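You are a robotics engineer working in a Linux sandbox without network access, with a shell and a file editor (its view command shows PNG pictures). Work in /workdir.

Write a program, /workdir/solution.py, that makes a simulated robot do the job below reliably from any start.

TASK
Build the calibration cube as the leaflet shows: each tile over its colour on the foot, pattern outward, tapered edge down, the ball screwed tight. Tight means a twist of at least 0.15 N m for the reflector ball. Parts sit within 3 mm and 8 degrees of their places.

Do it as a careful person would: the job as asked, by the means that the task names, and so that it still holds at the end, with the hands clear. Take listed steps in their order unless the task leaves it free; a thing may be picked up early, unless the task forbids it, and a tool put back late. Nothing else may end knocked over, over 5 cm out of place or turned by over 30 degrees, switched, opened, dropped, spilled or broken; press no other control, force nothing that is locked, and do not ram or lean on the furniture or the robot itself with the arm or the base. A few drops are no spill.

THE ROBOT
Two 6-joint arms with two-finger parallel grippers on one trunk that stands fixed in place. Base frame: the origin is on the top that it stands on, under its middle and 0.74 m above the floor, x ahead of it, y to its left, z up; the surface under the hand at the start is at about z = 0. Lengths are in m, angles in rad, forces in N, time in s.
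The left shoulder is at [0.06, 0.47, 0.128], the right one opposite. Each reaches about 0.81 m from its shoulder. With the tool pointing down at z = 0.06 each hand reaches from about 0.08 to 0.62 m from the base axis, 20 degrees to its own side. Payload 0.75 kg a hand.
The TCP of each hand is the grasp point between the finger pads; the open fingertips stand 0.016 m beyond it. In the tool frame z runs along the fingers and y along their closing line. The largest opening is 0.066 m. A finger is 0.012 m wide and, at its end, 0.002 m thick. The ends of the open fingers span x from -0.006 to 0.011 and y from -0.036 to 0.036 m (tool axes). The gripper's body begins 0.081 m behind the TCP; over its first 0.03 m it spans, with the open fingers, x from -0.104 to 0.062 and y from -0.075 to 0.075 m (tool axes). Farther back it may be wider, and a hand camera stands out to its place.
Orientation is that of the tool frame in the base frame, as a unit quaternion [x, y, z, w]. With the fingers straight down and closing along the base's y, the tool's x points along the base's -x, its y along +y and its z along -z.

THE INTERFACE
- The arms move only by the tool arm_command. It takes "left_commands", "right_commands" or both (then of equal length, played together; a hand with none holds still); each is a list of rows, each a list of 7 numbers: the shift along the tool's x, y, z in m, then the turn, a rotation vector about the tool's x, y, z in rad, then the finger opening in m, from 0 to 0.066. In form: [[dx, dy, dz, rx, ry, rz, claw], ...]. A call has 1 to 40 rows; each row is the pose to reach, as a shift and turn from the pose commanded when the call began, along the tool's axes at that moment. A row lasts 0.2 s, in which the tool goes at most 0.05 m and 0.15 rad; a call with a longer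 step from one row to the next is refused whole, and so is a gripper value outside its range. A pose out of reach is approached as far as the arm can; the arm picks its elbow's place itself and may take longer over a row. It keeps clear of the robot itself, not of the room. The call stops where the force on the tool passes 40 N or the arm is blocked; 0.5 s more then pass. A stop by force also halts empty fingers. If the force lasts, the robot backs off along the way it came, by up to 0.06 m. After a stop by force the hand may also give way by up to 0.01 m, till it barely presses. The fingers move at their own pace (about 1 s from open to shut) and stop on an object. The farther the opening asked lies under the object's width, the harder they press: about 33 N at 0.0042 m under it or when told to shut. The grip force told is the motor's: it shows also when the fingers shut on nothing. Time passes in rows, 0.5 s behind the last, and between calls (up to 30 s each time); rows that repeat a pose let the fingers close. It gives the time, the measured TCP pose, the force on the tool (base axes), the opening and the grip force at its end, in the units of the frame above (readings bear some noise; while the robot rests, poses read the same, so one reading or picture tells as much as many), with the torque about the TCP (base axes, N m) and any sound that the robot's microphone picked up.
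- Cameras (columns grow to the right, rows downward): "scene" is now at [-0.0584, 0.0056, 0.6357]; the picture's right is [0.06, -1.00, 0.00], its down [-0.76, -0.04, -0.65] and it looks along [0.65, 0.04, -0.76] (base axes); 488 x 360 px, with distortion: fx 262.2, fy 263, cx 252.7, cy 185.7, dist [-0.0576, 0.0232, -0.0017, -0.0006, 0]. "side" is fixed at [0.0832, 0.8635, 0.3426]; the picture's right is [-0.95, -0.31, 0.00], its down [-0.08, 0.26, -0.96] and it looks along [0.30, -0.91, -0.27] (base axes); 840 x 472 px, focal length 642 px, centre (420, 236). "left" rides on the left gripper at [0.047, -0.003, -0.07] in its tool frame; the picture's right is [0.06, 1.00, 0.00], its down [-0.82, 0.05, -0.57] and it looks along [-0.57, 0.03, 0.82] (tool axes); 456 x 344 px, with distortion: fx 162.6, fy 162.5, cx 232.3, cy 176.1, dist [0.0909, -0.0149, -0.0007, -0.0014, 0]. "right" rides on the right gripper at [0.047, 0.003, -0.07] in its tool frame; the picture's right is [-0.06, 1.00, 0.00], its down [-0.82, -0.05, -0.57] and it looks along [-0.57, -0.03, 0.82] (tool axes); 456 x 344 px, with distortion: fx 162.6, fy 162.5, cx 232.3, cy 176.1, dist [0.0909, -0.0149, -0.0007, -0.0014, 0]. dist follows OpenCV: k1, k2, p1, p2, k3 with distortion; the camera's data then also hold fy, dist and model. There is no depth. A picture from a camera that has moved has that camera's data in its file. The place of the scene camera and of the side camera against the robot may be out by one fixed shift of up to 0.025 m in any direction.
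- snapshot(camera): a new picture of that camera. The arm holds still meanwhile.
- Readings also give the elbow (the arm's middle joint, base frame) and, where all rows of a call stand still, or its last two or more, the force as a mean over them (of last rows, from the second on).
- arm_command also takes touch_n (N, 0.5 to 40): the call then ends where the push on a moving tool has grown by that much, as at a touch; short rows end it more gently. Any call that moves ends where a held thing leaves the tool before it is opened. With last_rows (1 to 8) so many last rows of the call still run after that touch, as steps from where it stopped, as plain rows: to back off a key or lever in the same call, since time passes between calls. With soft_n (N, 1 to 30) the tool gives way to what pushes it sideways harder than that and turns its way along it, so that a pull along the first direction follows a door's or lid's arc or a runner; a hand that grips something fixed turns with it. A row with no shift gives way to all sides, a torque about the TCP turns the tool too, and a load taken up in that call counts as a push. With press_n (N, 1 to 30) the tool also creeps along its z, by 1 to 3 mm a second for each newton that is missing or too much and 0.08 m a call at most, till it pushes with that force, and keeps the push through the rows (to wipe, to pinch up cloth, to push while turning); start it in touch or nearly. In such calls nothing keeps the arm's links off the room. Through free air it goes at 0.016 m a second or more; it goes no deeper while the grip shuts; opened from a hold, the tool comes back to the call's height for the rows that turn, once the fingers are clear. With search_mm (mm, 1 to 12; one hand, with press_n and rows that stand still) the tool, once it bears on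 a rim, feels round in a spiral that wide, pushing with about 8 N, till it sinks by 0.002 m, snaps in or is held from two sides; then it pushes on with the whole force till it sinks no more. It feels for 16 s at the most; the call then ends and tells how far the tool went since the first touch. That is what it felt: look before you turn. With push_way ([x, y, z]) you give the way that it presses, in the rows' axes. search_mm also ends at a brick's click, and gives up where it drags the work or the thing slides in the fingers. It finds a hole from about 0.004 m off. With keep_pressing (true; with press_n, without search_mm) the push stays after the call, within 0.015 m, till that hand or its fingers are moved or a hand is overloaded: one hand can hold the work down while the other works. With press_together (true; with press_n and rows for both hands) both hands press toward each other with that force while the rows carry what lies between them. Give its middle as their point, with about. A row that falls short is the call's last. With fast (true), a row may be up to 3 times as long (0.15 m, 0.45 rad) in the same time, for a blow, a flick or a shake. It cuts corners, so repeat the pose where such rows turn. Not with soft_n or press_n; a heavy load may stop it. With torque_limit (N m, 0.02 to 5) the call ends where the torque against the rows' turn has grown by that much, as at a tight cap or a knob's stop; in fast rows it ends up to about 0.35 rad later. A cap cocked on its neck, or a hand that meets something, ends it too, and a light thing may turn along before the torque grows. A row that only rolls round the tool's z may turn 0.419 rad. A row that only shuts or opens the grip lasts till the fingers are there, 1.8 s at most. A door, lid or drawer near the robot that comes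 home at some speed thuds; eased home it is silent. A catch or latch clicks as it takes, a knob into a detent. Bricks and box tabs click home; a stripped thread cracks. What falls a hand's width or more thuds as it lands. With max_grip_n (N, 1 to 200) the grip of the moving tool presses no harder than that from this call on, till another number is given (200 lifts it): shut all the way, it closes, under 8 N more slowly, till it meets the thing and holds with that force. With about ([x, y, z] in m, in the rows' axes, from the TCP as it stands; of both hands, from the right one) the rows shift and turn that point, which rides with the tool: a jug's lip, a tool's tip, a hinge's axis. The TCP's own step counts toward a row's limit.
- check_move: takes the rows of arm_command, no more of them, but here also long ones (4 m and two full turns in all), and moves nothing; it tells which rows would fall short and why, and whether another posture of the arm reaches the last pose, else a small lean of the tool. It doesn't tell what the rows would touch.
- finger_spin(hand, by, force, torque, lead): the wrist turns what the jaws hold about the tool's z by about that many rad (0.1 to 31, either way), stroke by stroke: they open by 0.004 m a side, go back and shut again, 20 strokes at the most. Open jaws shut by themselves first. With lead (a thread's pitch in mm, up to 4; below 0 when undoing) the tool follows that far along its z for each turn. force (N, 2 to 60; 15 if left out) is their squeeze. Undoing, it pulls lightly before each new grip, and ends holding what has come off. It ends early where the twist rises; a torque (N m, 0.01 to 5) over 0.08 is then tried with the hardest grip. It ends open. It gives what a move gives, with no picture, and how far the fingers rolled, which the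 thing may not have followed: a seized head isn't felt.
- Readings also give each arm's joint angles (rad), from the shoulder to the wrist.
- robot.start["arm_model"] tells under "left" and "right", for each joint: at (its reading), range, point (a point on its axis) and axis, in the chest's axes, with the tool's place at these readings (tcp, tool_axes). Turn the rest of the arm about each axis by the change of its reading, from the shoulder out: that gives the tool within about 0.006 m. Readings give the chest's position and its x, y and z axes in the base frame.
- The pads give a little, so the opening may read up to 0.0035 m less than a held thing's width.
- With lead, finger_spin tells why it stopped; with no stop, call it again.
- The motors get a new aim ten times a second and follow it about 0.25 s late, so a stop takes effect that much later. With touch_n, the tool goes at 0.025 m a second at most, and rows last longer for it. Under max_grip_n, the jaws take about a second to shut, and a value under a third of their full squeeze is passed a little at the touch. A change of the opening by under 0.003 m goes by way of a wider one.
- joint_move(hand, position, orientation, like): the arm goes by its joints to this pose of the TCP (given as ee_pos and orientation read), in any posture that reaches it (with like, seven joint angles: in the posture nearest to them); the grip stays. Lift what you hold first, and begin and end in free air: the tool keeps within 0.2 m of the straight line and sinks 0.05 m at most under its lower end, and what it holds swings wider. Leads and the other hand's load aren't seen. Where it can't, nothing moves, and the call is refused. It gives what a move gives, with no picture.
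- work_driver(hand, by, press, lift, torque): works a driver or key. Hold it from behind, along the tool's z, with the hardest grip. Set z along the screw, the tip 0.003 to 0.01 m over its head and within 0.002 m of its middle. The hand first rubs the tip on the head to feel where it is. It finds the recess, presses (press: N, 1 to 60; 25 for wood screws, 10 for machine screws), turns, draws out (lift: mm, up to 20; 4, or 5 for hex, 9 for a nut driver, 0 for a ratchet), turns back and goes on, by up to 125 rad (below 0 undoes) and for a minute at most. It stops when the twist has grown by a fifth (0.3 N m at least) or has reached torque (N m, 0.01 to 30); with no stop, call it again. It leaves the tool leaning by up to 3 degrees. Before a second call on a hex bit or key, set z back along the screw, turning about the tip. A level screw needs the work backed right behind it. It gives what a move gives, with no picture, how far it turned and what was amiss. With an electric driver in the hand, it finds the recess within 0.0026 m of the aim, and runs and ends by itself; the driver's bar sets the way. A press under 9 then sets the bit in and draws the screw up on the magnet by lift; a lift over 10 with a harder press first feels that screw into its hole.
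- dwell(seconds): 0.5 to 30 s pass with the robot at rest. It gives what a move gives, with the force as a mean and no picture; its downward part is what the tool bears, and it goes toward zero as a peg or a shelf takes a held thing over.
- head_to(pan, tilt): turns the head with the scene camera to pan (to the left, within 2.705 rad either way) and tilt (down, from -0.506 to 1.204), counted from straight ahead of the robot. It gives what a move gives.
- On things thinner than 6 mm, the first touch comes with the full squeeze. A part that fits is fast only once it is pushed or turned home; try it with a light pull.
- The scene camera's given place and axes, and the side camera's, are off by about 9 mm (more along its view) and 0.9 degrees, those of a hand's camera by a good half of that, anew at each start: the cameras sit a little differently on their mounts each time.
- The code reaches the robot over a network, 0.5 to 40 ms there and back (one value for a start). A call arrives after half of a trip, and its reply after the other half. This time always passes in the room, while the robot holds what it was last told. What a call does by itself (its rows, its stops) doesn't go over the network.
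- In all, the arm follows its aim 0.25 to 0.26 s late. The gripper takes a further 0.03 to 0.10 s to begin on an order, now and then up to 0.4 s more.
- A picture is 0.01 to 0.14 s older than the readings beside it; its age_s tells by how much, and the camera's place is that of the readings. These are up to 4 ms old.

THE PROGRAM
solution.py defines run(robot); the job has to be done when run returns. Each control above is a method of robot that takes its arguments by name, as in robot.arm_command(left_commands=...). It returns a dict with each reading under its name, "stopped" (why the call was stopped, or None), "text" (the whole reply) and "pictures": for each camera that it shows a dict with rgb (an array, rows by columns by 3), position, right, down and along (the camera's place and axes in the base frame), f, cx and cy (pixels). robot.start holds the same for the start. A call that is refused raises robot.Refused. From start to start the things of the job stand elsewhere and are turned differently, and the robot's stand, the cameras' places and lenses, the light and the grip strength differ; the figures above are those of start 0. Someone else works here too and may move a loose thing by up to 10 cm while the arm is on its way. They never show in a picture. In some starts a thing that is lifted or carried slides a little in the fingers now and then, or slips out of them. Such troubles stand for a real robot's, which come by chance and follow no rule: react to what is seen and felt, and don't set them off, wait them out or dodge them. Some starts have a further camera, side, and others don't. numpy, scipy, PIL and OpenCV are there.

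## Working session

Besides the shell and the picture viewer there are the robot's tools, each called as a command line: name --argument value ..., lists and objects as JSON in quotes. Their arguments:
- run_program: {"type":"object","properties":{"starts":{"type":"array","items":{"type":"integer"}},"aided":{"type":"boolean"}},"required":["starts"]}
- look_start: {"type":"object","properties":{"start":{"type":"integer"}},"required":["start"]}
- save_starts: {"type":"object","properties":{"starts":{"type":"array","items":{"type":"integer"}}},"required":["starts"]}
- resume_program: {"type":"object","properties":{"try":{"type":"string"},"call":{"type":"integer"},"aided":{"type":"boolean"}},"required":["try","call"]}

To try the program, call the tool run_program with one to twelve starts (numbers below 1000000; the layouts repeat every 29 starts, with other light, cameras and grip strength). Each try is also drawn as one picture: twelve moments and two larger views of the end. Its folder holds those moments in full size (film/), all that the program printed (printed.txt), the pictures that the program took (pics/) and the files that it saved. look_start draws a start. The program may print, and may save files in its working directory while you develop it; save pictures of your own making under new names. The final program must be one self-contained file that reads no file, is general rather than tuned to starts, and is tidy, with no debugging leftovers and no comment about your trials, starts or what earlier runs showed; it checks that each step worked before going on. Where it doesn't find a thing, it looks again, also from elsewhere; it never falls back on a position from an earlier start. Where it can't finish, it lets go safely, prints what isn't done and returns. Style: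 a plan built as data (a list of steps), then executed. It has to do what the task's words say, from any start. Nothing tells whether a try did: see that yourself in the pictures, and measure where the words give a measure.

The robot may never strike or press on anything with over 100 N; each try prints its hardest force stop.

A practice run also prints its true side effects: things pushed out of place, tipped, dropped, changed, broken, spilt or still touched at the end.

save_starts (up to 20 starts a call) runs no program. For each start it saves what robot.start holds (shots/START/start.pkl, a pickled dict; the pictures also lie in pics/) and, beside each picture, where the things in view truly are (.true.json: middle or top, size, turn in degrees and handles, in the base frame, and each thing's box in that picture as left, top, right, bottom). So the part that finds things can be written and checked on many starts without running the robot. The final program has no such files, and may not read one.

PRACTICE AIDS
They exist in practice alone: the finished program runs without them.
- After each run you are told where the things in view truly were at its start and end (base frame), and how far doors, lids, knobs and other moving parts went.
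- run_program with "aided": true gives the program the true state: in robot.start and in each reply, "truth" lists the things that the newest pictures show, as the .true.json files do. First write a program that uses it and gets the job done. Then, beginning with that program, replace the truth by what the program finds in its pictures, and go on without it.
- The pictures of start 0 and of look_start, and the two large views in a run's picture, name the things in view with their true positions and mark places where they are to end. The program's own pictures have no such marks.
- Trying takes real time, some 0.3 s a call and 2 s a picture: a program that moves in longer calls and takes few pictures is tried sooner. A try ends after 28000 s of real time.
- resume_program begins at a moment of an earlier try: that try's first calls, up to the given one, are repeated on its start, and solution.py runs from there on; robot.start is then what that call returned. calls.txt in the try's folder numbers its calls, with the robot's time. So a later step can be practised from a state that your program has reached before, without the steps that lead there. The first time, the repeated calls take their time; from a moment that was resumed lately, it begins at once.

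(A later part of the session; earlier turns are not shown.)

run_program --starts '[6,3,5,7]' --aided true

```text
start 6: the program ran to its end; ended at 506 s after 191 calls; force stops 0; side effects: none; picture: runs/022_start6/film.png
truly, at the start (base frame, m): cube frame middle [0.324, 0.305, 0.028], turned -47.0 degrees; red marker tile middle [0.235, -0.228, 0.031], turned -62.0 degrees; green marker tile middle [0.173, -0.112, 0.031], turned -62.0 degrees; blue marker tile middle [0.266, -0.287, 0.031], turned -62.0 degrees; yellow marker tile middle [0.204, -0.17, 0.031], turned -62.0 degrees; cube lid middle [0.362, -0.098, 0.009], turned 160.0 degrees; reflector ball middle [0.223, 0.256, 0.019], turned 61.0 degrees; target foot middle [0.288, 0.078, 0.069], turned -90.0 degrees; tile holder middle [0.22, -0.199, 0.009], turned -62.0 degrees; calibration cube leaflet middle [0.552, 0.076, 0.133], turned -89.0 degrees
truly, at the end (base frame, m): cube frame middle [0.288, 0.078, 0.088], turned -89.0 degrees; red marker tile middle [0.263, 0.078, 0.091], turned -89.0 degrees; green marker tile middle [0.288, 0.053, 0.091], turned 1.0 degrees; blue marker tile middle [0.314, 0.078, 0.091], turned 91.0 degrees; yellow marker tile middle [0.287, 0.103, 0.091], turned -179.0 degrees; cube lid middle [0.362, -0.098, 0.009], turned 160.0 degrees; reflector ball middle [0.223, 0.256, 0.019], turned 61.0 degrees; tile holder middle [0.216, -0.201, 0.009], turned -61.0 degrees
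Could not slide the blue tile in: the blue tile is not seen in its seat.
Could not slide the blue tile in: no hand can take the blue tile from where it lies.
Could not slide the blue tile in: no hand can take the blue tile from where it lies.
Not done: slide the blue tile in; put the lid on; set the ball on the rod; screw the ball tight; take the hands away

start 3: the program ran to its end; ended at 561 s after 227 calls; force stops 0; side effects: none; picture: runs/022_start3/film.png
truly, at the start (base frame, m): cube frame middle [0.243, 0.256, 0.028], turned -70.0 degrees; red marker tile middle [0.233, -0.397, 0.031], turned -116.0 degrees; green marker tile middle [0.291, -0.278, 0.031], turned -116.0 degrees; blue marker tile middle [0.204, -0.456, 0.031], turned -116.0 degrees; yellow marker tile middle [0.262, -0.337, 0.031], turned -116.0 degrees; cube lid middle [0.363, 0.046, 0.009], turned 1.0 degrees; reflector ball middle [0.313, 0.197, 0.019], turned -164.0 degrees; target foot middle [0.288, -0.072, 0.069], turned -90.0 degrees; calibration cube leaflet middle [0.548, -0.083, 0.133], turned -89.0 degrees; tile holder middle [0.248, -0.367, 0.009], turned -116.0 degrees
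truly, at the end (base frame, m): cube frame middle [0.288, -0.072, 0.088], turned -180.0 degrees; red marker tile middle [0.263, -0.072, 0.091], turned -90.0 degrees; green marker tile middle [0.289, -0.097, 0.091], turned 1.0 degrees; blue marker tile middle [0.314, -0.071, 0.091], turned -90.0 degrees; yellow marker tile middle [0.288, -0.047, 0.091], turned -180.0 degrees; cube lid middle [0.363, 0.046, 0.009], turned 1.0 degrees; reflector ball middle [0.313, 0.197, 0.019], turned -164.0 degrees; tile holder middle [0.242, -0.365, 0.009], turned -117.0 degrees; target foot middle [0.288, -0.072, 0.069], turned -90.0 degrees; calibration cube leaflet middle [0.548, -0.083, 0.133], turned -89.0 degrees
Could not put the frame on the foot: the frame does not go in.
Could not slide the blue tile in: the blue tile is not seen in its seat.
Could not slide the blue tile in: no hand can take the blue tile from where it lies.
Could not slide the blue tile in: no hand can take the blue tile from where it lies.
Not done: slide the blue tile in; put the lid on; set the ball on the rod; screw the ball tight; take the hands away

start 5: the program crashed; ended at 643 s after 254 calls; force stops 0; side effects: none; picture: runs/022_start5/film.png
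truly, at the start (base frame, m): cube frame middle [0.358, 0.225, 0.028], turned 140.0 degrees; red marker tile middle [0.234, -0.321, 0.031], turned -116.0 degrees; green marker tile middle [0.291, -0.203, 0.031], turned -116.0 degrees; blue marker tile middle [0.205, -0.381, 0.031], turned -116.0 degrees; yellow marker tile middle [0.262, -0.262, 0.031], turned -116.0 degrees; cube lid middle [0.146, -0.041, 0.009], turned 41.0 degrees; reflector ball middle [0.273, 0.045, 0.019], turned 21.0 degrees; target foot middle [0.338, -0.072, 0.069], turned -90.0 degrees; tile holder middle [0.248, -0.292, 0.009], turned -116.0 degrees; calibration cube leaflet middle [0.543, -0.049, 0.133], turned -88.0 degrees
truly, at the end (base frame, m): cube frame middle [0.338, -0.072, 0.088], turned 0.0 degrees; red marker tile middle [0.313, -0.073, 0.091], turned -90.0 degrees; green marker tile middle [0.339, -0.098, 0.091], turned 0.0 degrees; blue marker tile middle [0.364, -0.073, 0.091], turned 90.0 degrees; yellow marker tile middle [0.338, -0.047, 0.091], turned 180.0 degrees; cube lid middle [0.338, -0.072, 0.122], turned -89.0 degrees; reflector ball middle [0.338, -0.072, 0.156], turned -136.0 degrees; target foot middle [0.338, -0.072, 0.069], turned -90.0 degrees; calibration cube leaflet middle [0.543, -0.049, 0.133], turned -88.0 degrees; tile holder middle [0.246, -0.291, 0.009], turned -116.0 degrees
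Could not slide the yellow tile in: the yellow tile is no longer before the fingers.
Traceback (most recent call last):
  File "solution.py", line 1411, in run
    try: _run(_Robot(robot))
         ~~~~^^^^^^^^^^^^^^^
  File "solution.py", line 1319, in run
    action(job, *arguments)
    ~~~~~~^^^^^^^^^^^^^^^^^
  File "solution.py", line 1398, in go
    log('=====',k,title); _pk.dump(dict(state=_state(J),calls=_S['calls']),open(f'step{k}_{_S["calls"]}.pkl','wb')); return action(J,*a)
                                                                                                                            ~~~~~~^^^^^^
  File "solution.py", line 1256, in tighten
    self.settle(arm, self.screwing_pose(arm, ball))
    ~~~~~~~~~~~^^^^^^^^^^^^^^^^^^^^^^^^^^^^^^^^^^^^
  File "solution.py", line 1378, in g
    try: r=f(s,*a,**k)
           ~^^^^^^^^^^
  File "solution.py", line 1150, in settle
    arm.glide(tool)
    ~~~~~~~~~^^^^^^
  File "solution.py", line 667, in glide
    if free and self.tool_at(self.aim)[2, 3] < target[2, 3] + 0.006:
                                               ~~~~~~^^^^^^
TypeError: 'NoneType' object is not subscriptable

start 7: the program ran to its end; ended at 446 s after 173 calls; force stops 0; side effects: none; picture: runs/022_start7/film.png
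truly, at the start (base frame, m): cube frame middle [0.295, 0.178, 0.028], turned 178.0 degrees; red marker tile middle [0.225, -0.322, 0.031], turned -93.0 degrees; green marker tile middle [0.233, -0.19, 0.031], turned -93.0 degrees; blue marker tile middle [0.221, -0.388, 0.031], turned -93.0 degrees; yellow marker tile middle [0.229, -0.256, 0.031], turned -93.0 degrees; cube lid middle [0.312, -0.149, 0.009], turned -104.0 degrees; reflector ball middle [0.126, 0.226, 0.019], turned 134.0 degrees; target foot middle [0.288, -0.022, 0.069], turned -90.0 degrees; tile holder middle [0.227, -0.289, 0.009], turned -93.0 degrees; calibration cube leaflet middle [0.55, -0.015, 0.133], turned -89.0 degrees
truly, at the end (base frame, m): cube frame middle [0.288, -0.022, 0.088], turned 180.0 degrees; red marker tile middle [0.263, -0.023, 0.091], turned -90.0 degrees; green marker tile middle [0.288, -0.047, 0.091], turned 0.0 degrees; blue marker tile middle [0.313, -0.022, 0.091], turned 90.0 degrees; yellow marker tile middle [0.288, 0.003, 0.091], turned 180.0 degrees; cube lid middle [0.312, -0.149, 0.009], turned -104.0 degrees; reflector ball middle [0.126, 0.226, 0.019], turned 134.0 degrees; tile holder middle [0.222, -0.289, 0.009], turned -94.0 degrees
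Could not put the frame on the foot: the frame is no longer before the fingers.
Could not slide the blue tile in: the blue tile is not seen in its seat.
Could not slide the blue tile in: no hand can take the blue tile from where it lies.
Could not slide the blue tile in: no hand can take the blue tile from where it lies.
Not done: slide the blue tile in; put the lid on; set the ball on the rod; screw the ball tight; take the hands away
```

```bash
cd /workdir; for s in 6 3 7; do echo "#### $s"; cut -c1-190 runs/022_start$s/log.txt | sed -n '/===== 5/,$p' | grep -B6 -m1 "TROUBLE in check"; done; echo; cut -c1-190 runs/022_start3/log.txt | sed -n '/===== 5/,$p' | head -12; grep -B6 -A6 -m1 "no longer before" runs/022_start5/log.txt runs/022_start7/log.txt -h| cut -c1-150
```

```text
#### 6
[ 185   490]      fit s069 188/188 5/10 68/81 [ 0.6 -1.1 -0.2 -0.4 -0.  -1. ] [-0.1  0.2 -0.   0.   0.1  1.7] [ 0.1  0.2  4.2 -0.1  0.1 -0.5]
[ 185   490]      fit s069 188/188 7/10 64/77 [ 0.7 -1.3 -0.1 -0.5 -0.1 -1.1] [-0.1  0.2 -0.1 -0.   0.   1.7] [ 0.9  0.6  4.  -1.7 -0.6 -1.6]
[ 186   495]   travel right [ 10. -16. 105.   0.  92.  10.]
[ 187   500]   travel left [ 30.   4.  92.  31.  82. -95.]
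[ 188   500]      fit s070 195/195 9/9 80/91 [ 0.9 -0.5 -0.8  0.   0.1 -0.3] [-0.  -0.1  0.3 -0.1  0.2  1. ] [ 0.  -0.  -0.1  0.  -0.   0.5]
[ 188   500]      fit s070 195/195 9/9 77/87 [ 0.9 -0.6 -0.8 -0.   0.1 -0.3] [-0.  -0.1  0.3 -0.1  0.2  1.1] [ 0.3 -0.3 -0.1 -0.1 -0.4  1. ]
[ 188   500]   TROUBLE in check the blue tile is not seen in its seat
#### 3
[ 221   545]      fit s090 199/199 6/10 71/81 [-0.5 -0.6 -0.5 -0.5  0.   0.1] [0.1 0.3 0.2 0.  0.2 0.3] [-0.4  0.   3.7  0.1 -0.3  0.4]
[ 221   545]      fit s090 199/199 9/11 70/79 [-0.6 -0.8 -0.5 -0.6  0.   0.1] [0.1 0.3 0.1 0.  0.3 0.3] [ 0.8  0.4  5.3  0.1 -0.5 -1. ]
[ 222   550]   travel right [ 10. -16. 105.   0.  92.  10.]
[ 223   555]   travel left [ 44.  25.  62.  34.  84. -75.]
[ 224   555]      fit s091 190/190 8/10 79/86 [ 0.   0.8 -0.7 -0.1 -0.   0.1] [-0.  -0.1 -0.  -0.3  0.1  0.1] [-0.1  0.  -0.1 -0.  -0.1  0. ]
[ 224   555]      fit s091 190/190 8/10 79/86 [ 0.   0.8 -0.7 -0.1 -0.   0.1] [-0.  -0.1 -0.  -0.3  0.2  0.1] [ 0.1 -0.  -0.  -0.1 -0.3  0.1]
[ 224   555]   TROUBLE in check the blue tile is not seen in its seat
#### 7
[ 167   430]      fit s061 187/187 2/9 73/82 [-0.1 -0.5 -0.7 -0.   0.1 -0.1] [-0.2  0.  -0.1  0.   0.1  0.1] [ 0.1  0.1  0.2 -0.   0.1 -0.2]
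[ 167   430]      fit s061 186/186 8/11 72/84 [-0.2 -0.5 -0.7 -0.   0.2 -0.1] [-0.2  0.  -0.   0.   0.2  0.1] [1.1 0.6 0.3 0.1 2.8 3.5]
[ 168   435]   travel right [ 10. -16. 105.   0.  92.  10.]
[ 169   440]   travel left [ 42.  19.  72.  27.  85. -82.]
[ 170   440]      fit s062 175/175 7/7 75/83 [ 0.7 -2.8 -0.8  0.3  0.   0.2] [-0.1 -0.1  0.4 -0.2  0.4 -0.4] [-0.  -0.   0.7 -0.  -0.1 -0. ]
[ 170   440]      fit s062 175/175 8/8 75/91 [ 0.7 -3.1 -0.8  0.2  0.   0.2] [-0.1 -0.1  0.4 -0.2  0.3 -0.3] [ 0.7 -0.3  2.7 -0.   0.1 -0.1]
[ 170   440]   TROUBLE in check the blue tile is not seen in its seat

[ 188   473] ===== 5 slide the blue tile in
[ 188   473]   choose blue tile 6.8 right [ -8.5   0.   43.5 177.3  -0.   31.3] lean 20
[ 189   477]   travel right [ -8. -19. 134.   7.  82.  15.]
[ 190   477]      fit s078 32/35 [-1.2  0.3  0.9 -0.  -0.1  0.6]
[ 190   477]      fit s078 32/36 [ 0.  -0.   0.1 -0.  -0.  -0. ]
[ 190   477]   choose blue tile 8.2 right [   8.5   -0.    43.5   -0.  -160.    -0. ] lean 20
[ 191   478]   travel right [ -8. -19. 134.   7.  83.  14.]
[ 192   478]      fit s079 32/37 [ 0.7  0.3  0.5 -0.   0.  -0.2]
[ 192   478]      fit s079 32/37 [ 0.   0.   0.1 -0.  -0.  -0. ]
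[ 194   482]      fit s080 37/38 [-0.4  0.1  0.  -0.  -0.   0.3]
[ 196   486]      fit s081 53/59 [ 0.2  0.  -1.5  0.  -0.1 -0.1]
[ 197   490]   settle [-0.4  0.3  0.3 -0.1  0.2  0.2]
[ 116   305] ===== 4 slide the yellow tile in
[ 116   305]   choose yellow tile 0.6 right [  1.5  -0.   45.4   0.  170.   -0. ] lean 10
[ 117   313]   travel right [  37.   -4.  117.   12.   75. -118.]
[ 118   313]      fit s046 39/42 [ 0.9 -3.9  0.5 -0.  -0.2 -0.8]
[ 118   313]      fit s046 36/42 [ 0.3 -0.1  0.7  0.3 -0.1 -0.1]
[ 120   317]      fit s047 34/52 [-0.1 -0.2 -1.3  0.   0.2 -0.2]
[ 120   317]   TROUBLE in pick the yellow tile is no longer before the fingers
[ 120   317] recover
[ 122   321] ===== 4 slide the yellow tile in
[ 123   327]   travel right [ 10. -16. 105.   0.  92.  10.]
[ 125   328]      fit s048 84/84 [-2.8 -1.5  0.6  0.2  0.1 -3.9]
[ 125   328]   find_foot True [353.2 -74.3   0.    0.    0.    4. ]
[ 125   328]   find yellow tile [ 272.9 -266.8    6.     0.     0.   152. ]
--
[  20    54] ===== 1 put the frame on the foot
[  20    54]   choose frame 0.7 left [  0.   22.5  41.4 122.  122.  -10.7] lean 10
[  21    85]   travel left [ 44.  -0. 114.   6.  61. -52.]
[  22    85]      fit s009 200/200 [-1.7  0.7 -0.1 -0.1 -0.7 -2.2]
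[  23    89]       TRUTH cube frame [0.209, 0.138, 0.028] yaw 174.0 tilt 0
[  24    89]      fit s010 0/245 [0. 0. 0. 0. 0. 0.]
[  24    89]   TROUBLE in pick the frame is no longer before the fingers
[  24    89] recover
[  26    93] ===== 1 put the frame on the foot
[  27    97]   travel left [-10. -16. 105.   0.  92. -10.]
[  29    98]      fit s011 92/92 [ 1.  -1.2 -0.7 -0.  -0.4  0. ]
[  29    98]   find_foot True [292.9 -18.6   0.    0.    0.    0. ]
[  29    98]   find frame [214.7 140.2   0.    0.    0.   84. ]
```

```bash
cd /workdir; cut -c1-150 runs/022_start3/log.txt | sed -n '/===== 1/,/===== 2/p' | grep -v "fit s\|TRUTH" | head -50;  cut -c1-170 runs/022_start5/log.txt | sed -n '/===== 6/,$p' | grep -v "fit s" | head -70
```

```text
[  20    68] ===== 1 put the frame on the foot
[  20    68]   choose frame 1.4 left [-25.    0.   42.2   0.  160.   -0. ] lean 20
[  21   101]   travel left [ 72. -14. 130. -17.  65. 102.]
[  27   113]   settle [-0.1 -0.6 -0.3  0.3 -0.1 -0.2]
[  30   120]   pick frame F [1.1, -0.4, -4.0] Mz -0.06 w 58.4
[  31   125]   travel left [ 62.  29.  54.  14.  78. -28.]
[  34   129]   bring 90.0  seen [ 0.5  2.7 79.4  5.1  0.2 -0.1] F [0.2, -2.1, 0.0] Mz 0.01 w 58.4
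[  36   134]   bring 50.0  seen [ 0.4 -0.5 41.2  1.   0.3  0.1] F [4.0, -8.1, 0.7] Mz -0.04 w 58.4
[  38   138]   bring 14.0  seen [-0.3  0.5 19.1 -0.3 -0.   0.2] F [1.1, 0.2, -1.3] Mz -0.02 w 58.4
[  40   142]   bring 4.0 guided seen [ 0.9 -1.1 11.8 -0.8 -0.5 -0.2] F [-0.4, 1.5, -0.1] Mz 0.01 w 58.4
[  42   147]   bring 14.0  seen [ 0.2 -0.  17.2 -0.2 -0.1 -0.2] F [2.7, -5.2, 0.9] Mz -0.01 w 58.4
[  44   151]   bring 4.0 guided seen [ 0.3 -0.7 10.5 -0.5 -0.3 -0.1] F [-0.2, 0.6, 0.1] Mz -0.01 w 58.4
[  46   156]   bring 14.0  seen [-0.8 -0.5 15.4 -0.3  0.2 -0.1] F [1.3, -2.0, 0.0] Mz -0.02 w 58.4
[  48   161]   bring 14.0  seen [-0.2  0.3 14.6 -0.3  0.   0.2] F [-0.6, 0.2, -0.7] Mz 0.04 w 58.4
[  50   166]   bring 4.0 guided seen [ 1.5 -0.9  9.5 -0.5 -0.5  0. ] F [-1.5, 0.5, -0.5] Mz 0.03 w 58.4
[  52   171]   bring 14.0  seen [ 0.6  0.8 13.3  0.1 -0.1  0.1] F [-1.0, 1.4, -1.0] Mz 0.0 w 58.4
[  54   176]   bring 14.0  seen [ 0.6 -0.2 15.1 -0.2 -0.   0.1] F [1.5, -2.3, 1.0] Mz -0.05 w 58.4
[  56   180]   bring 4.0 guided seen [ 0.2 -1.2  9.6 -0.4 -0.2 -0.2] F [-0.8, 0.6, 0.8] Mz -0.02 w 58.4
[  58   185]   bring 14.0  seen [-0.7 -0.7 15.  -0.1  0.2 -0.1] F [0.2, -1.5, 0.3] Mz 0.04 w 58.4
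[  60   190]   bring 14.0  seen [-0.3 -0.8 15.4 -0.2  0.1 -0.1] F [0.9, -0.7, 0.2] Mz 0.02 w 58.4
[  62   195]   bring 14.0  seen [ 1.1 -0.1 15.7 -0.2 -0.2  0.1] F [1.1, -1.9, -0.2] Mz 0.0 w 58.4
[  64   199]   bring 14.0  seen [-0.1 -0.7 16.9  0.  -0.2 -0.3] F [1.5, -2.6, 0.9] Mz 0.04 w 58.4
[  66   204]   bring 4.0 guided seen [-0.1  0.9  7.5 -0.1 -0.3  0.1] F [-1.0, 2.0, -0.5] Mz 0.01 w 58.4
[  68   209]   bring 14.0  seen [-1.   0.  13.6 -0.2  0.1 -0.1] F [-0.5, 0.5, -0.7] Mz 0.0 w 58.4
[  70   214]   bring 14.0  seen [-0.1  0.6 14.5  0.1  0.   0.1] F [-1.6, 3.3, -1.0] Mz 0.09 w 58.4
[  72   218]   bring 4.0 guided seen [ 1.1 -1.4  9.4 -0.5 -0.3 -0.1] F [-0.6, 0.2, 1.2] Mz -0.01 w 58.4
[  72   218] recover
[  73   221] ===== 1 put the frame on the foot
[  74   223]   travel left [ 61.  26.  61.  17.  70. -30.]
[  77   227]   bring 90.0  seen [ 0.4 -0.6 85.7  0.2  0.1 -0.1] F [1.6, -4.7, 0.2] Mz 0.01 w 58.4
[  79   231]   bring 50.0  seen [ 0.3  1.  50.6  0.2  0.1  0. ] F [0.2, -1.2, -1.1] Mz 0.02 w 58.4
[  81   235]   bring 14.0  seen [ 1.8 -1.2 21.1 -0.8 -0.6  0.2] F [0.9, -3.0, 1.8] Mz -0.04 w 58.4
[  83   240]   bring 14.0  seen [ 0.2 -0.2 17.2 -0.3 -0.3 -0.1] F [1.8, -2.5, 1.4] Mz -0.02 w 58.4
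[  85   244]   bring 4.0 guided seen [ 0.  -0.1  6.1 -0.1 -0.2  0.2] F [0.2, -0.9, 0.6] Mz 0.02 w 58.4
[  87   249]   bring -3.0 guided seen [-0.1 -0.3  0.2 -0.2  0.1 -0.1] F [0.2, 0.9, 5.2] Mz -0.07 w 58.4
[  91   258]   travel left [ 53.   5.  90.  25.  60. -43.]
[  92   258]   check frame OK
[  92   258] ===== 2 slide the green tile in
[ 185   482] ===== 6 put the lid on
[ 185   482]   choose lid 0.0 right [ -0.   -4.   26.  127.3 127.3  -0. ] lean 0
[ 187   492]   travel right [ 76.  18.  91.   3.  73. 129.]
[ 193   504]   settle [-0.5 -0.4  0.6  0.2 -0.   0.1]
[ 195   510]       TRUTH cube lid [0.144, -0.043, 0.024] yaw 41.0 tilt 1
[ 196   511]       TRUTH cube lid [0.143, -0.048, 0.047] yaw 41.0 tilt 2
[ 196   511]   pick lid F [0.4, 0.6, -3.6] Mz -0.01 w 20.9
[ 197   520]       TRUTH cube lid [0.304, -0.065, 0.179] yaw -123.0 tilt 1
[ 198   522]       TRUTH cube lid [0.336, -0.072, 0.172] yaw -83.0 tilt 0
[ 198   522]   travel right [  53.   26.   59.    3.   96. -125.]
[ 200   526]       TRUTH cube lid [0.338, -0.072, 0.162] yaw -88.0 tilt 1
[ 201   526]   bring 42.0  seen [-0.1  0.3 39.7 -0.1  0.8  0.8] F [-1.1, -2.2, -1.4] Mz -0.02 w 20.6
[ 202   530]       TRUTH cube lid [0.339, -0.072, 0.151] yaw -89.0 tilt 1
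[ 203   530]   bring 31.5  seen [ 1.  -0.1 29.1 -0.6  1.2  0.4] F [2.4, 3.2, 1.4] Mz 0.0 w 20.6
[ 205   535]   bring 31.5  seen [-0.2  0.3 29.4 -0.4  0.  -0.4] F [0.6, 1.3, -0.4] Mz -0.01 w 20.6
[ 206   540]       TRUTH cube lid [0.338, -0.072, 0.141] yaw -89.0 tilt 0
[ 207   540]   bring 21.5 guided seen [-0.3  0.3 19.  -0.2 -0.5  0. ] F [2.6, 4.0, 1.3] Mz 0.03 w 20.6
[ 208   544]       TRUTH cube lid [0.338, -0.072, 0.132] yaw -86.0 tilt 0
[ 209   544]   bring 9.0 guided seen [ 0.1  0.4 10.   0.9 -0.7  2.5] F [2.4, 2.5, 0.7] Mz 0.02 w 20.6
[ 211   549]   bring 9.0  seen [-0.3 -0.2 10.3  0.   0.2  0.4] F [-3.8, -4.9, -2.0] Mz -0.03 w 20.6
[ 212   553]       TRUTH cube lid [0.338, -0.072, 0.122] yaw -89.0 tilt 0
[ 213   553]   bring -1.0 guided seen [-0.4  0.1 -0.   0.3 -0.5 -0.1] F [1.4, 2.7, 3.9] Mz -0.01 w 20.6
[ 217   564]   travel right [ 26.  19.  72.  33.  94. -92.]
[ 218   564]   check lid OK
[ 218   564] ===== 7 set the ball on the rod
[ 218   564]   choose ball 1.8 right [  1.5  -0.   22.4   0.  170.   -0. ] lean 10
[ 219   572]   travel right [69. 39. 57. -6. 81. 63.]
[ 225   584]   settle [-0.9  0.4 -0.6 -0.3 -0.2  0. ]
[ 227   589]       TRUTH reflector ball [0.272, 0.041, 0.031] yaw 21.0 tilt 2
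[ 228   590]       TRUTH reflector ball [0.271, 0.038, 0.048] yaw 21.0 tilt 3
[ 228   590]   pick ball F [-0.7, -0.6, -3.1] Mz 0.01 w 20.0
[ 229   593]       TRUTH reflector ball [0.341, -0.072, 0.174] yaw 12.0 tilt 3
[ 229   593]   travel right [56. 22. 67. -6. 88. 59.]
[ 231   597]       TRUTH reflector ball [0.34, -0.072, 0.167] yaw 12.0 tilt 2
[ 232   597]   bring 18.0  seen [ 0.1  0.3 11.5 -0.7  1.1  0. ] F [4.2, 5.4, 1.3] Mz 0.02 w 20.0
[ 233   602]       TRUTH reflector ball [0.339, -0.072, 0.158] yaw 12.0 tilt 2
[ 234   602]   bring 5.0  seen [-0.7 -0.   2.  -0.3  0.2 -0.1] F [-0.2, -0.6, -1.7] Mz 0.01 w 20.0
[ 236   606]   bring -3.0 guided seen [-0.6  0.3  0.2  0.2  0.   0.1] F [1.6, 3.4, 1.9] Mz -0.03 w 20.0
[ 240   615]   travel right [ 80.   8.  87. -27.  84.  86.]
[ 242   622]   travel right [ 26.  17.  73.  32.  93. -91.]
[ 243   622]   check ball OK
[ 243   622] ===== 8 screw the ball tight
[ 244   627]   travel right [ 53.  28.  53.   2. 101.  26.]
[ 245   627]   follow_ball 138.9 foot [350.  -75.2   0.    0.    0.    0.4]
[ 247   632]   follow_ball 138.6 foot [349.8 -75.    0.    0.    0.    0.3]
[ 248   637]   settle [ 0.  -0.5 -0.2 -0.1 -0.1 -0.1]
[ 251   641]   roll 3.0 J6 3.052 lag 393 z 158.8 F [0.0, 1.5, 6.8] Mz 0.06 w 20.0
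[ 253   642]   roll 3.0 J6 3.063 lag 3383 z 158.4 F [0.5, 0.6, 1.3] Mz 0.03 w 36.0
[ 254   642]   follow_ball 137.8 foot [349.1 -74.7   0.    0.    0.    0.4]
[ 254   642] Traceback (most recent call last):
  File "solution.py", line 1411, in run
    try: _run(_Robot(robot))
         ~~~~^^^^^^^^^^^^^^^
  File "solution.py", line 1319, in run
    action(job, *arguments)
    ~~~~~~^^^^^^^^^^^^^^^^^
  File "solution.py", line 1398, in go
    log('=====',k,title); _pk.dump(dict(state=_state(J),calls=_S['calls']),open(f'step{k}_{_S["calls"]}.pkl','wb')); return action(J,*a)
                                                                                                                            ~~~~~~^^^^^^
  File "solution.py", line 1256, in tighten
    self.settle(arm, self.screwing_pose(arm, ball))
    ~~~~~~~~~~~^^^^^^^^^^^^^^^^^^^^^^^^^^^^^^^^^^^^
  File "solution.py", line 1378, in g
    try: r=f(s,*a,**k)
           ~^^^^^^^^^^
  File "solution.py", line 1150, in settle
    arm.glide(tool)
    ~~~~~~~~~^^^^^^
  File "solution.py", line 667, in glide
    if free and self.tool_at(self.aim)[2, 3] < target[2, 3] + 0.006:
```

```bash
cd /workdir; python3 - <<'E'
import cv2,numpy as np
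fs=['022_start3/o078','022_start6/o069','022_start3/o090','022_start7/o061','022_start7/o062','022_start5/o047']
out=[]
for f in fs:
    im=cv2.imread(f'runs/{f}.jpg'); c=im[110:400,300:640]; c=cv2.resize(c,None,fx=1.5,fy=1.5,interpolation=cv2.INTER_CUBIC); cv2.putText(c,f,(3,14),0,.5,(0,255,255),1); out.append(c)
cv2.imwrite('view/a.png',np.vstack([np.hstack(out[:3]),np.hstack(out[3:])]))
E
```

```text
(no output)
```

View /workdir/view/a.png

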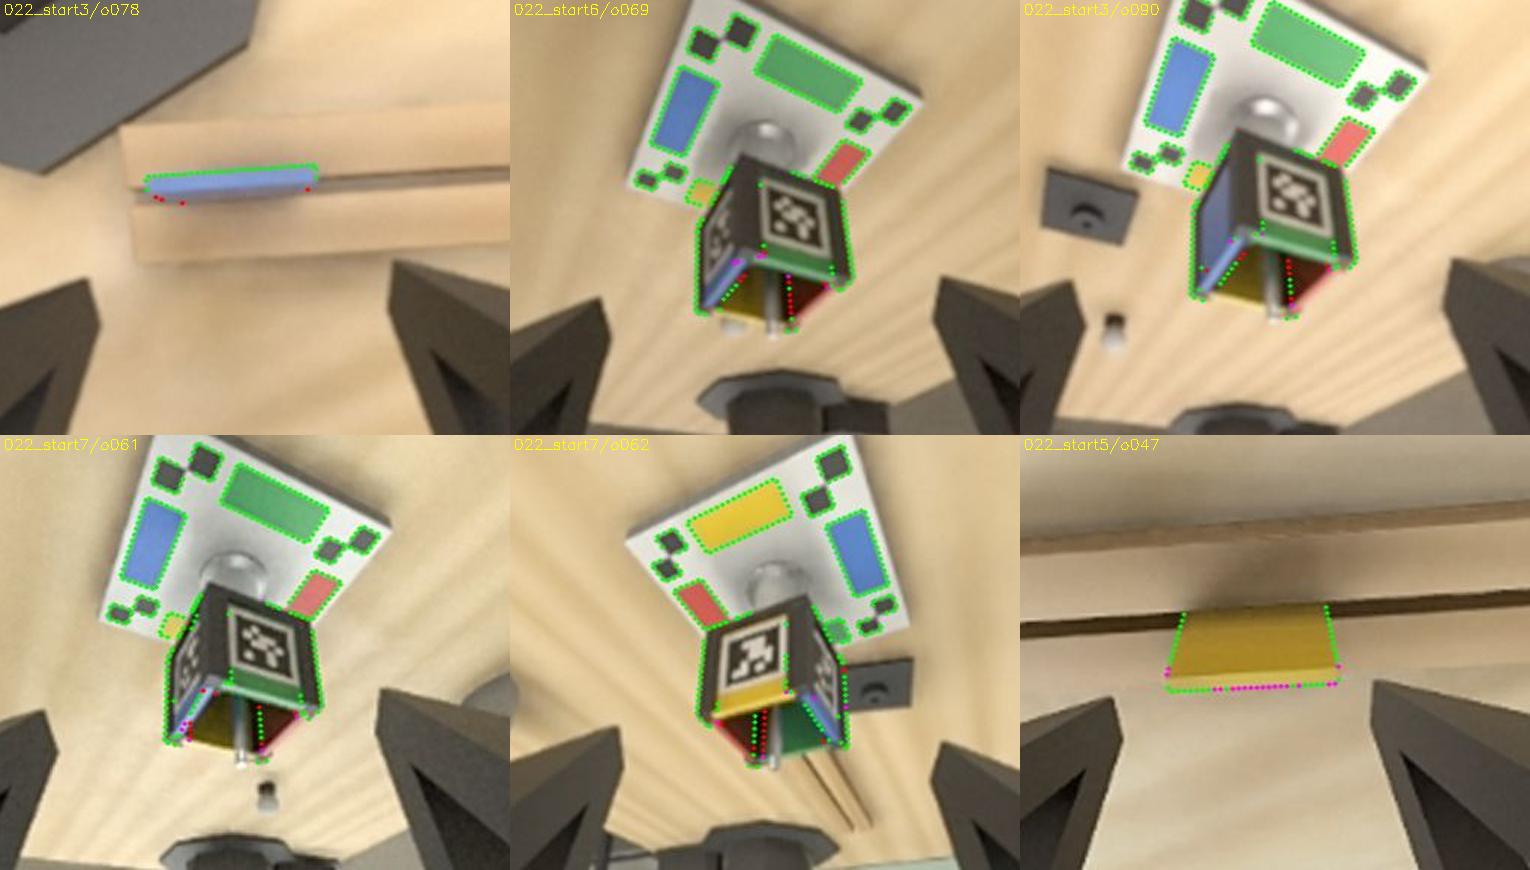

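```bash
cd /workdir; grep -n "TRUTH blue" runs/022_start3/log.txt | head -3; grep "find .* tile" runs/022_start*/log.txt | cut -c1-120; grep -h "s0.. .*\] \[.*\] \[" runs/022_start[3567]/log.txt | head -0; for s in 3 5 6 7; do grep -B1 "check .* OK" runs/022_start$s/log.txt | grep -v "^--" | sed 's/\[[^]]*\] *//; s/\[[^]]*\] \[[^]]*\] //' | paste - - | cut -c1-130; done
```

```text
4:[   0     0]       TRUTH blue marker tile [0.204, -0.456, 0.031] yaw -116.0 tilt 0
218:[ 156   402]       TRUTH blue marker tile [0.201, -0.455, 0.031] yaw -116.0 tilt 0
276:[ 199   496]       TRUTH blue marker tile [0.199, -0.454, 0.054] yaw -116.0 tilt 0
runs/022_start3/log.txt:[  20    68]   find blue tile [ 202.8 -460.5    6.     0.     0.   162. ]
runs/022_start3/log.txt:[  20    68]   find yellow tile [ 260.7 -343.5    6.     0.     0.   150. ]
runs/022_start3/log.txt:[  20    68]   find red tile [ 232.5 -400.1    6.     0.     0.   150. ]
runs/022_start3/log.txt:[  20    68]   find green tile [ 289.1 -281.7    6.     0.     0.   156. ]
runs/022_start3/log.txt:[ 227   561]   find blue tile [ 690.9  186.5    2.  -125.2   -4.4 -125.2]
runs/022_start5/log.txt:[  20    60]   find blue tile [ 218.9 -387.     6.     0.     0.   158. ]
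runs/022_start5/log.txt:[  20    60]   find yellow tile [ 274.9 -266.8    6.     0.     0.   152. ]
runs/022_start5/log.txt:[  20    60]   find red tile [ 247.2 -325.9    6.     0.     0.   150. ]
runs/022_start5/log.txt:[  20    60]   find green tile [ 303.2 -205.6    6.     0.     0.   154. ]
runs/022_start5/log.txt:[ 125   328]   find yellow tile [ 272.9 -266.8    6.     0.     0.   152. ]
runs/022_start6/log.txt:[  20    65]   find blue tile [ 262.6 -283.7    6.    -0.    -0.  -148. ]
runs/022_start6/log.txt:[  20    65]   find yellow tile [ 203.5 -171.3    6.    -0.    -0.  -158. ]
runs/022_start6/log.txt:[  20    65]   find red tile [ 231.8 -227.9    6.    -0.    -0.  -156. ]
runs/022_start6/log.txt:[  20    65]   find green tile [ 170.1 -109.6    6.    -0.    -0.  -154. ]
runs/022_start6/log.txt:[ 191   506]   find blue tile [348.8  98.6   2.  127.3  -0.  127.3]
runs/022_start7/log.txt:[  20    54]   find blue tile [ 226.7 -389.2    6.     0.     0.   176. ]
runs/022_start7/log.txt:[  20    54]   find yellow tile [ 234.4 -258.7    6.     0.     0.   172. ]
runs/022_start7/log.txt:[  20    54]   find red tile [ 229.3 -323.     6.     0.     0.   174. ]
runs/022_start7/log.txt:[  20    54]   find green tile [ 237.  -187.2    6.     0.     0.   176. ]
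runs/022_start7/log.txt:[ 173   446]   find blue tile [-95.4 488.8   2.  -69.3 -69.3 -69.3]
fit s040 197/197 107/109 [-0.1  0.3  0.3  0.5  0.  -0. ]	check frame OK
fit s050 197/197 40/52 95/104 [-0.  -0.1  0.2  0.  -0.   0.7]	check green tile OK
fit s060 199/199 59/71 103/106 [ 0.6 -0.2  0.   0.  -0.3 -0.8]	check red tile OK
fit s077 215/216 15/15 112/119 [-0.1 -0.1  0.5  0.3 -0.1  0.1]	check yellow tile OK
fit s024 187/187 113/116 [ 0.2  0.4  0.7  0.4 -0.   0. ]	check frame OK
fit s034 184/184 36/39 101/102 [ 0.5 -0.4  0.2 -0.1  0.   0.6]	check green tile OK
fit s045 184/184 47/47 106/107 [ 0.4  0.4 -0.2 -0.   0.1 -0.4]	check red tile OK
fit s059 179/179 51/51 77/80 [ 0.1  0.4 -0.4  0.  -0.2  0.3]	check yellow tile OK
fit s070 192/192 26/26 83/99 [ 0.2  0.1 -1.5 -0.3 -0.4  0.1]	check blue tile OK
fit s082 185/185 45/45 57/57 [-0.1  0.2 -0.  -0.4 -0.2  0.1]	check lid OK
fit s091 183/183 31/31 51/51 [ 0.4  0.1 -1.2 -0.1  0.1  0. ]	check ball OK
fit s019 196/196 121/122 [-0.1 -0.3 -0.  -0.3  0.   0.2]	check frame OK
fit s029 191/191 47/51 98/104 [-0.3 -0.4 -0.2 -0.1 -0.1  0.6]	check green tile OK
fit s039 186/186 40/43 82/88 [ 0.9 -0.7  0.9  0.1  0.3  1.9]	check red tile OK
fit s049 194/194 53/53 85/88 [ 0.7  0.2  0.  -0.1 -0.1  0. ]	check yellow tile OK
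fit s025 183/183 105/114 [ 0.1 -0.2  0.   0.2  0.   0.2]	check frame OK
fit s034 185/185 47/51 109/111 [ 0.5 -0.4  0.6  0.2  0.1  0.1]	check green tile OK
fit s043 187/187 58/58 107/108 [ 0.3  0.2  0.1 -0.1  0.1 -0.1]	check red tile OK
fit s052 177/177 45/45 74/75 [ 0.2  0.   0.2 -0.  -0.1 -0.5]	check yellow tile OK
```

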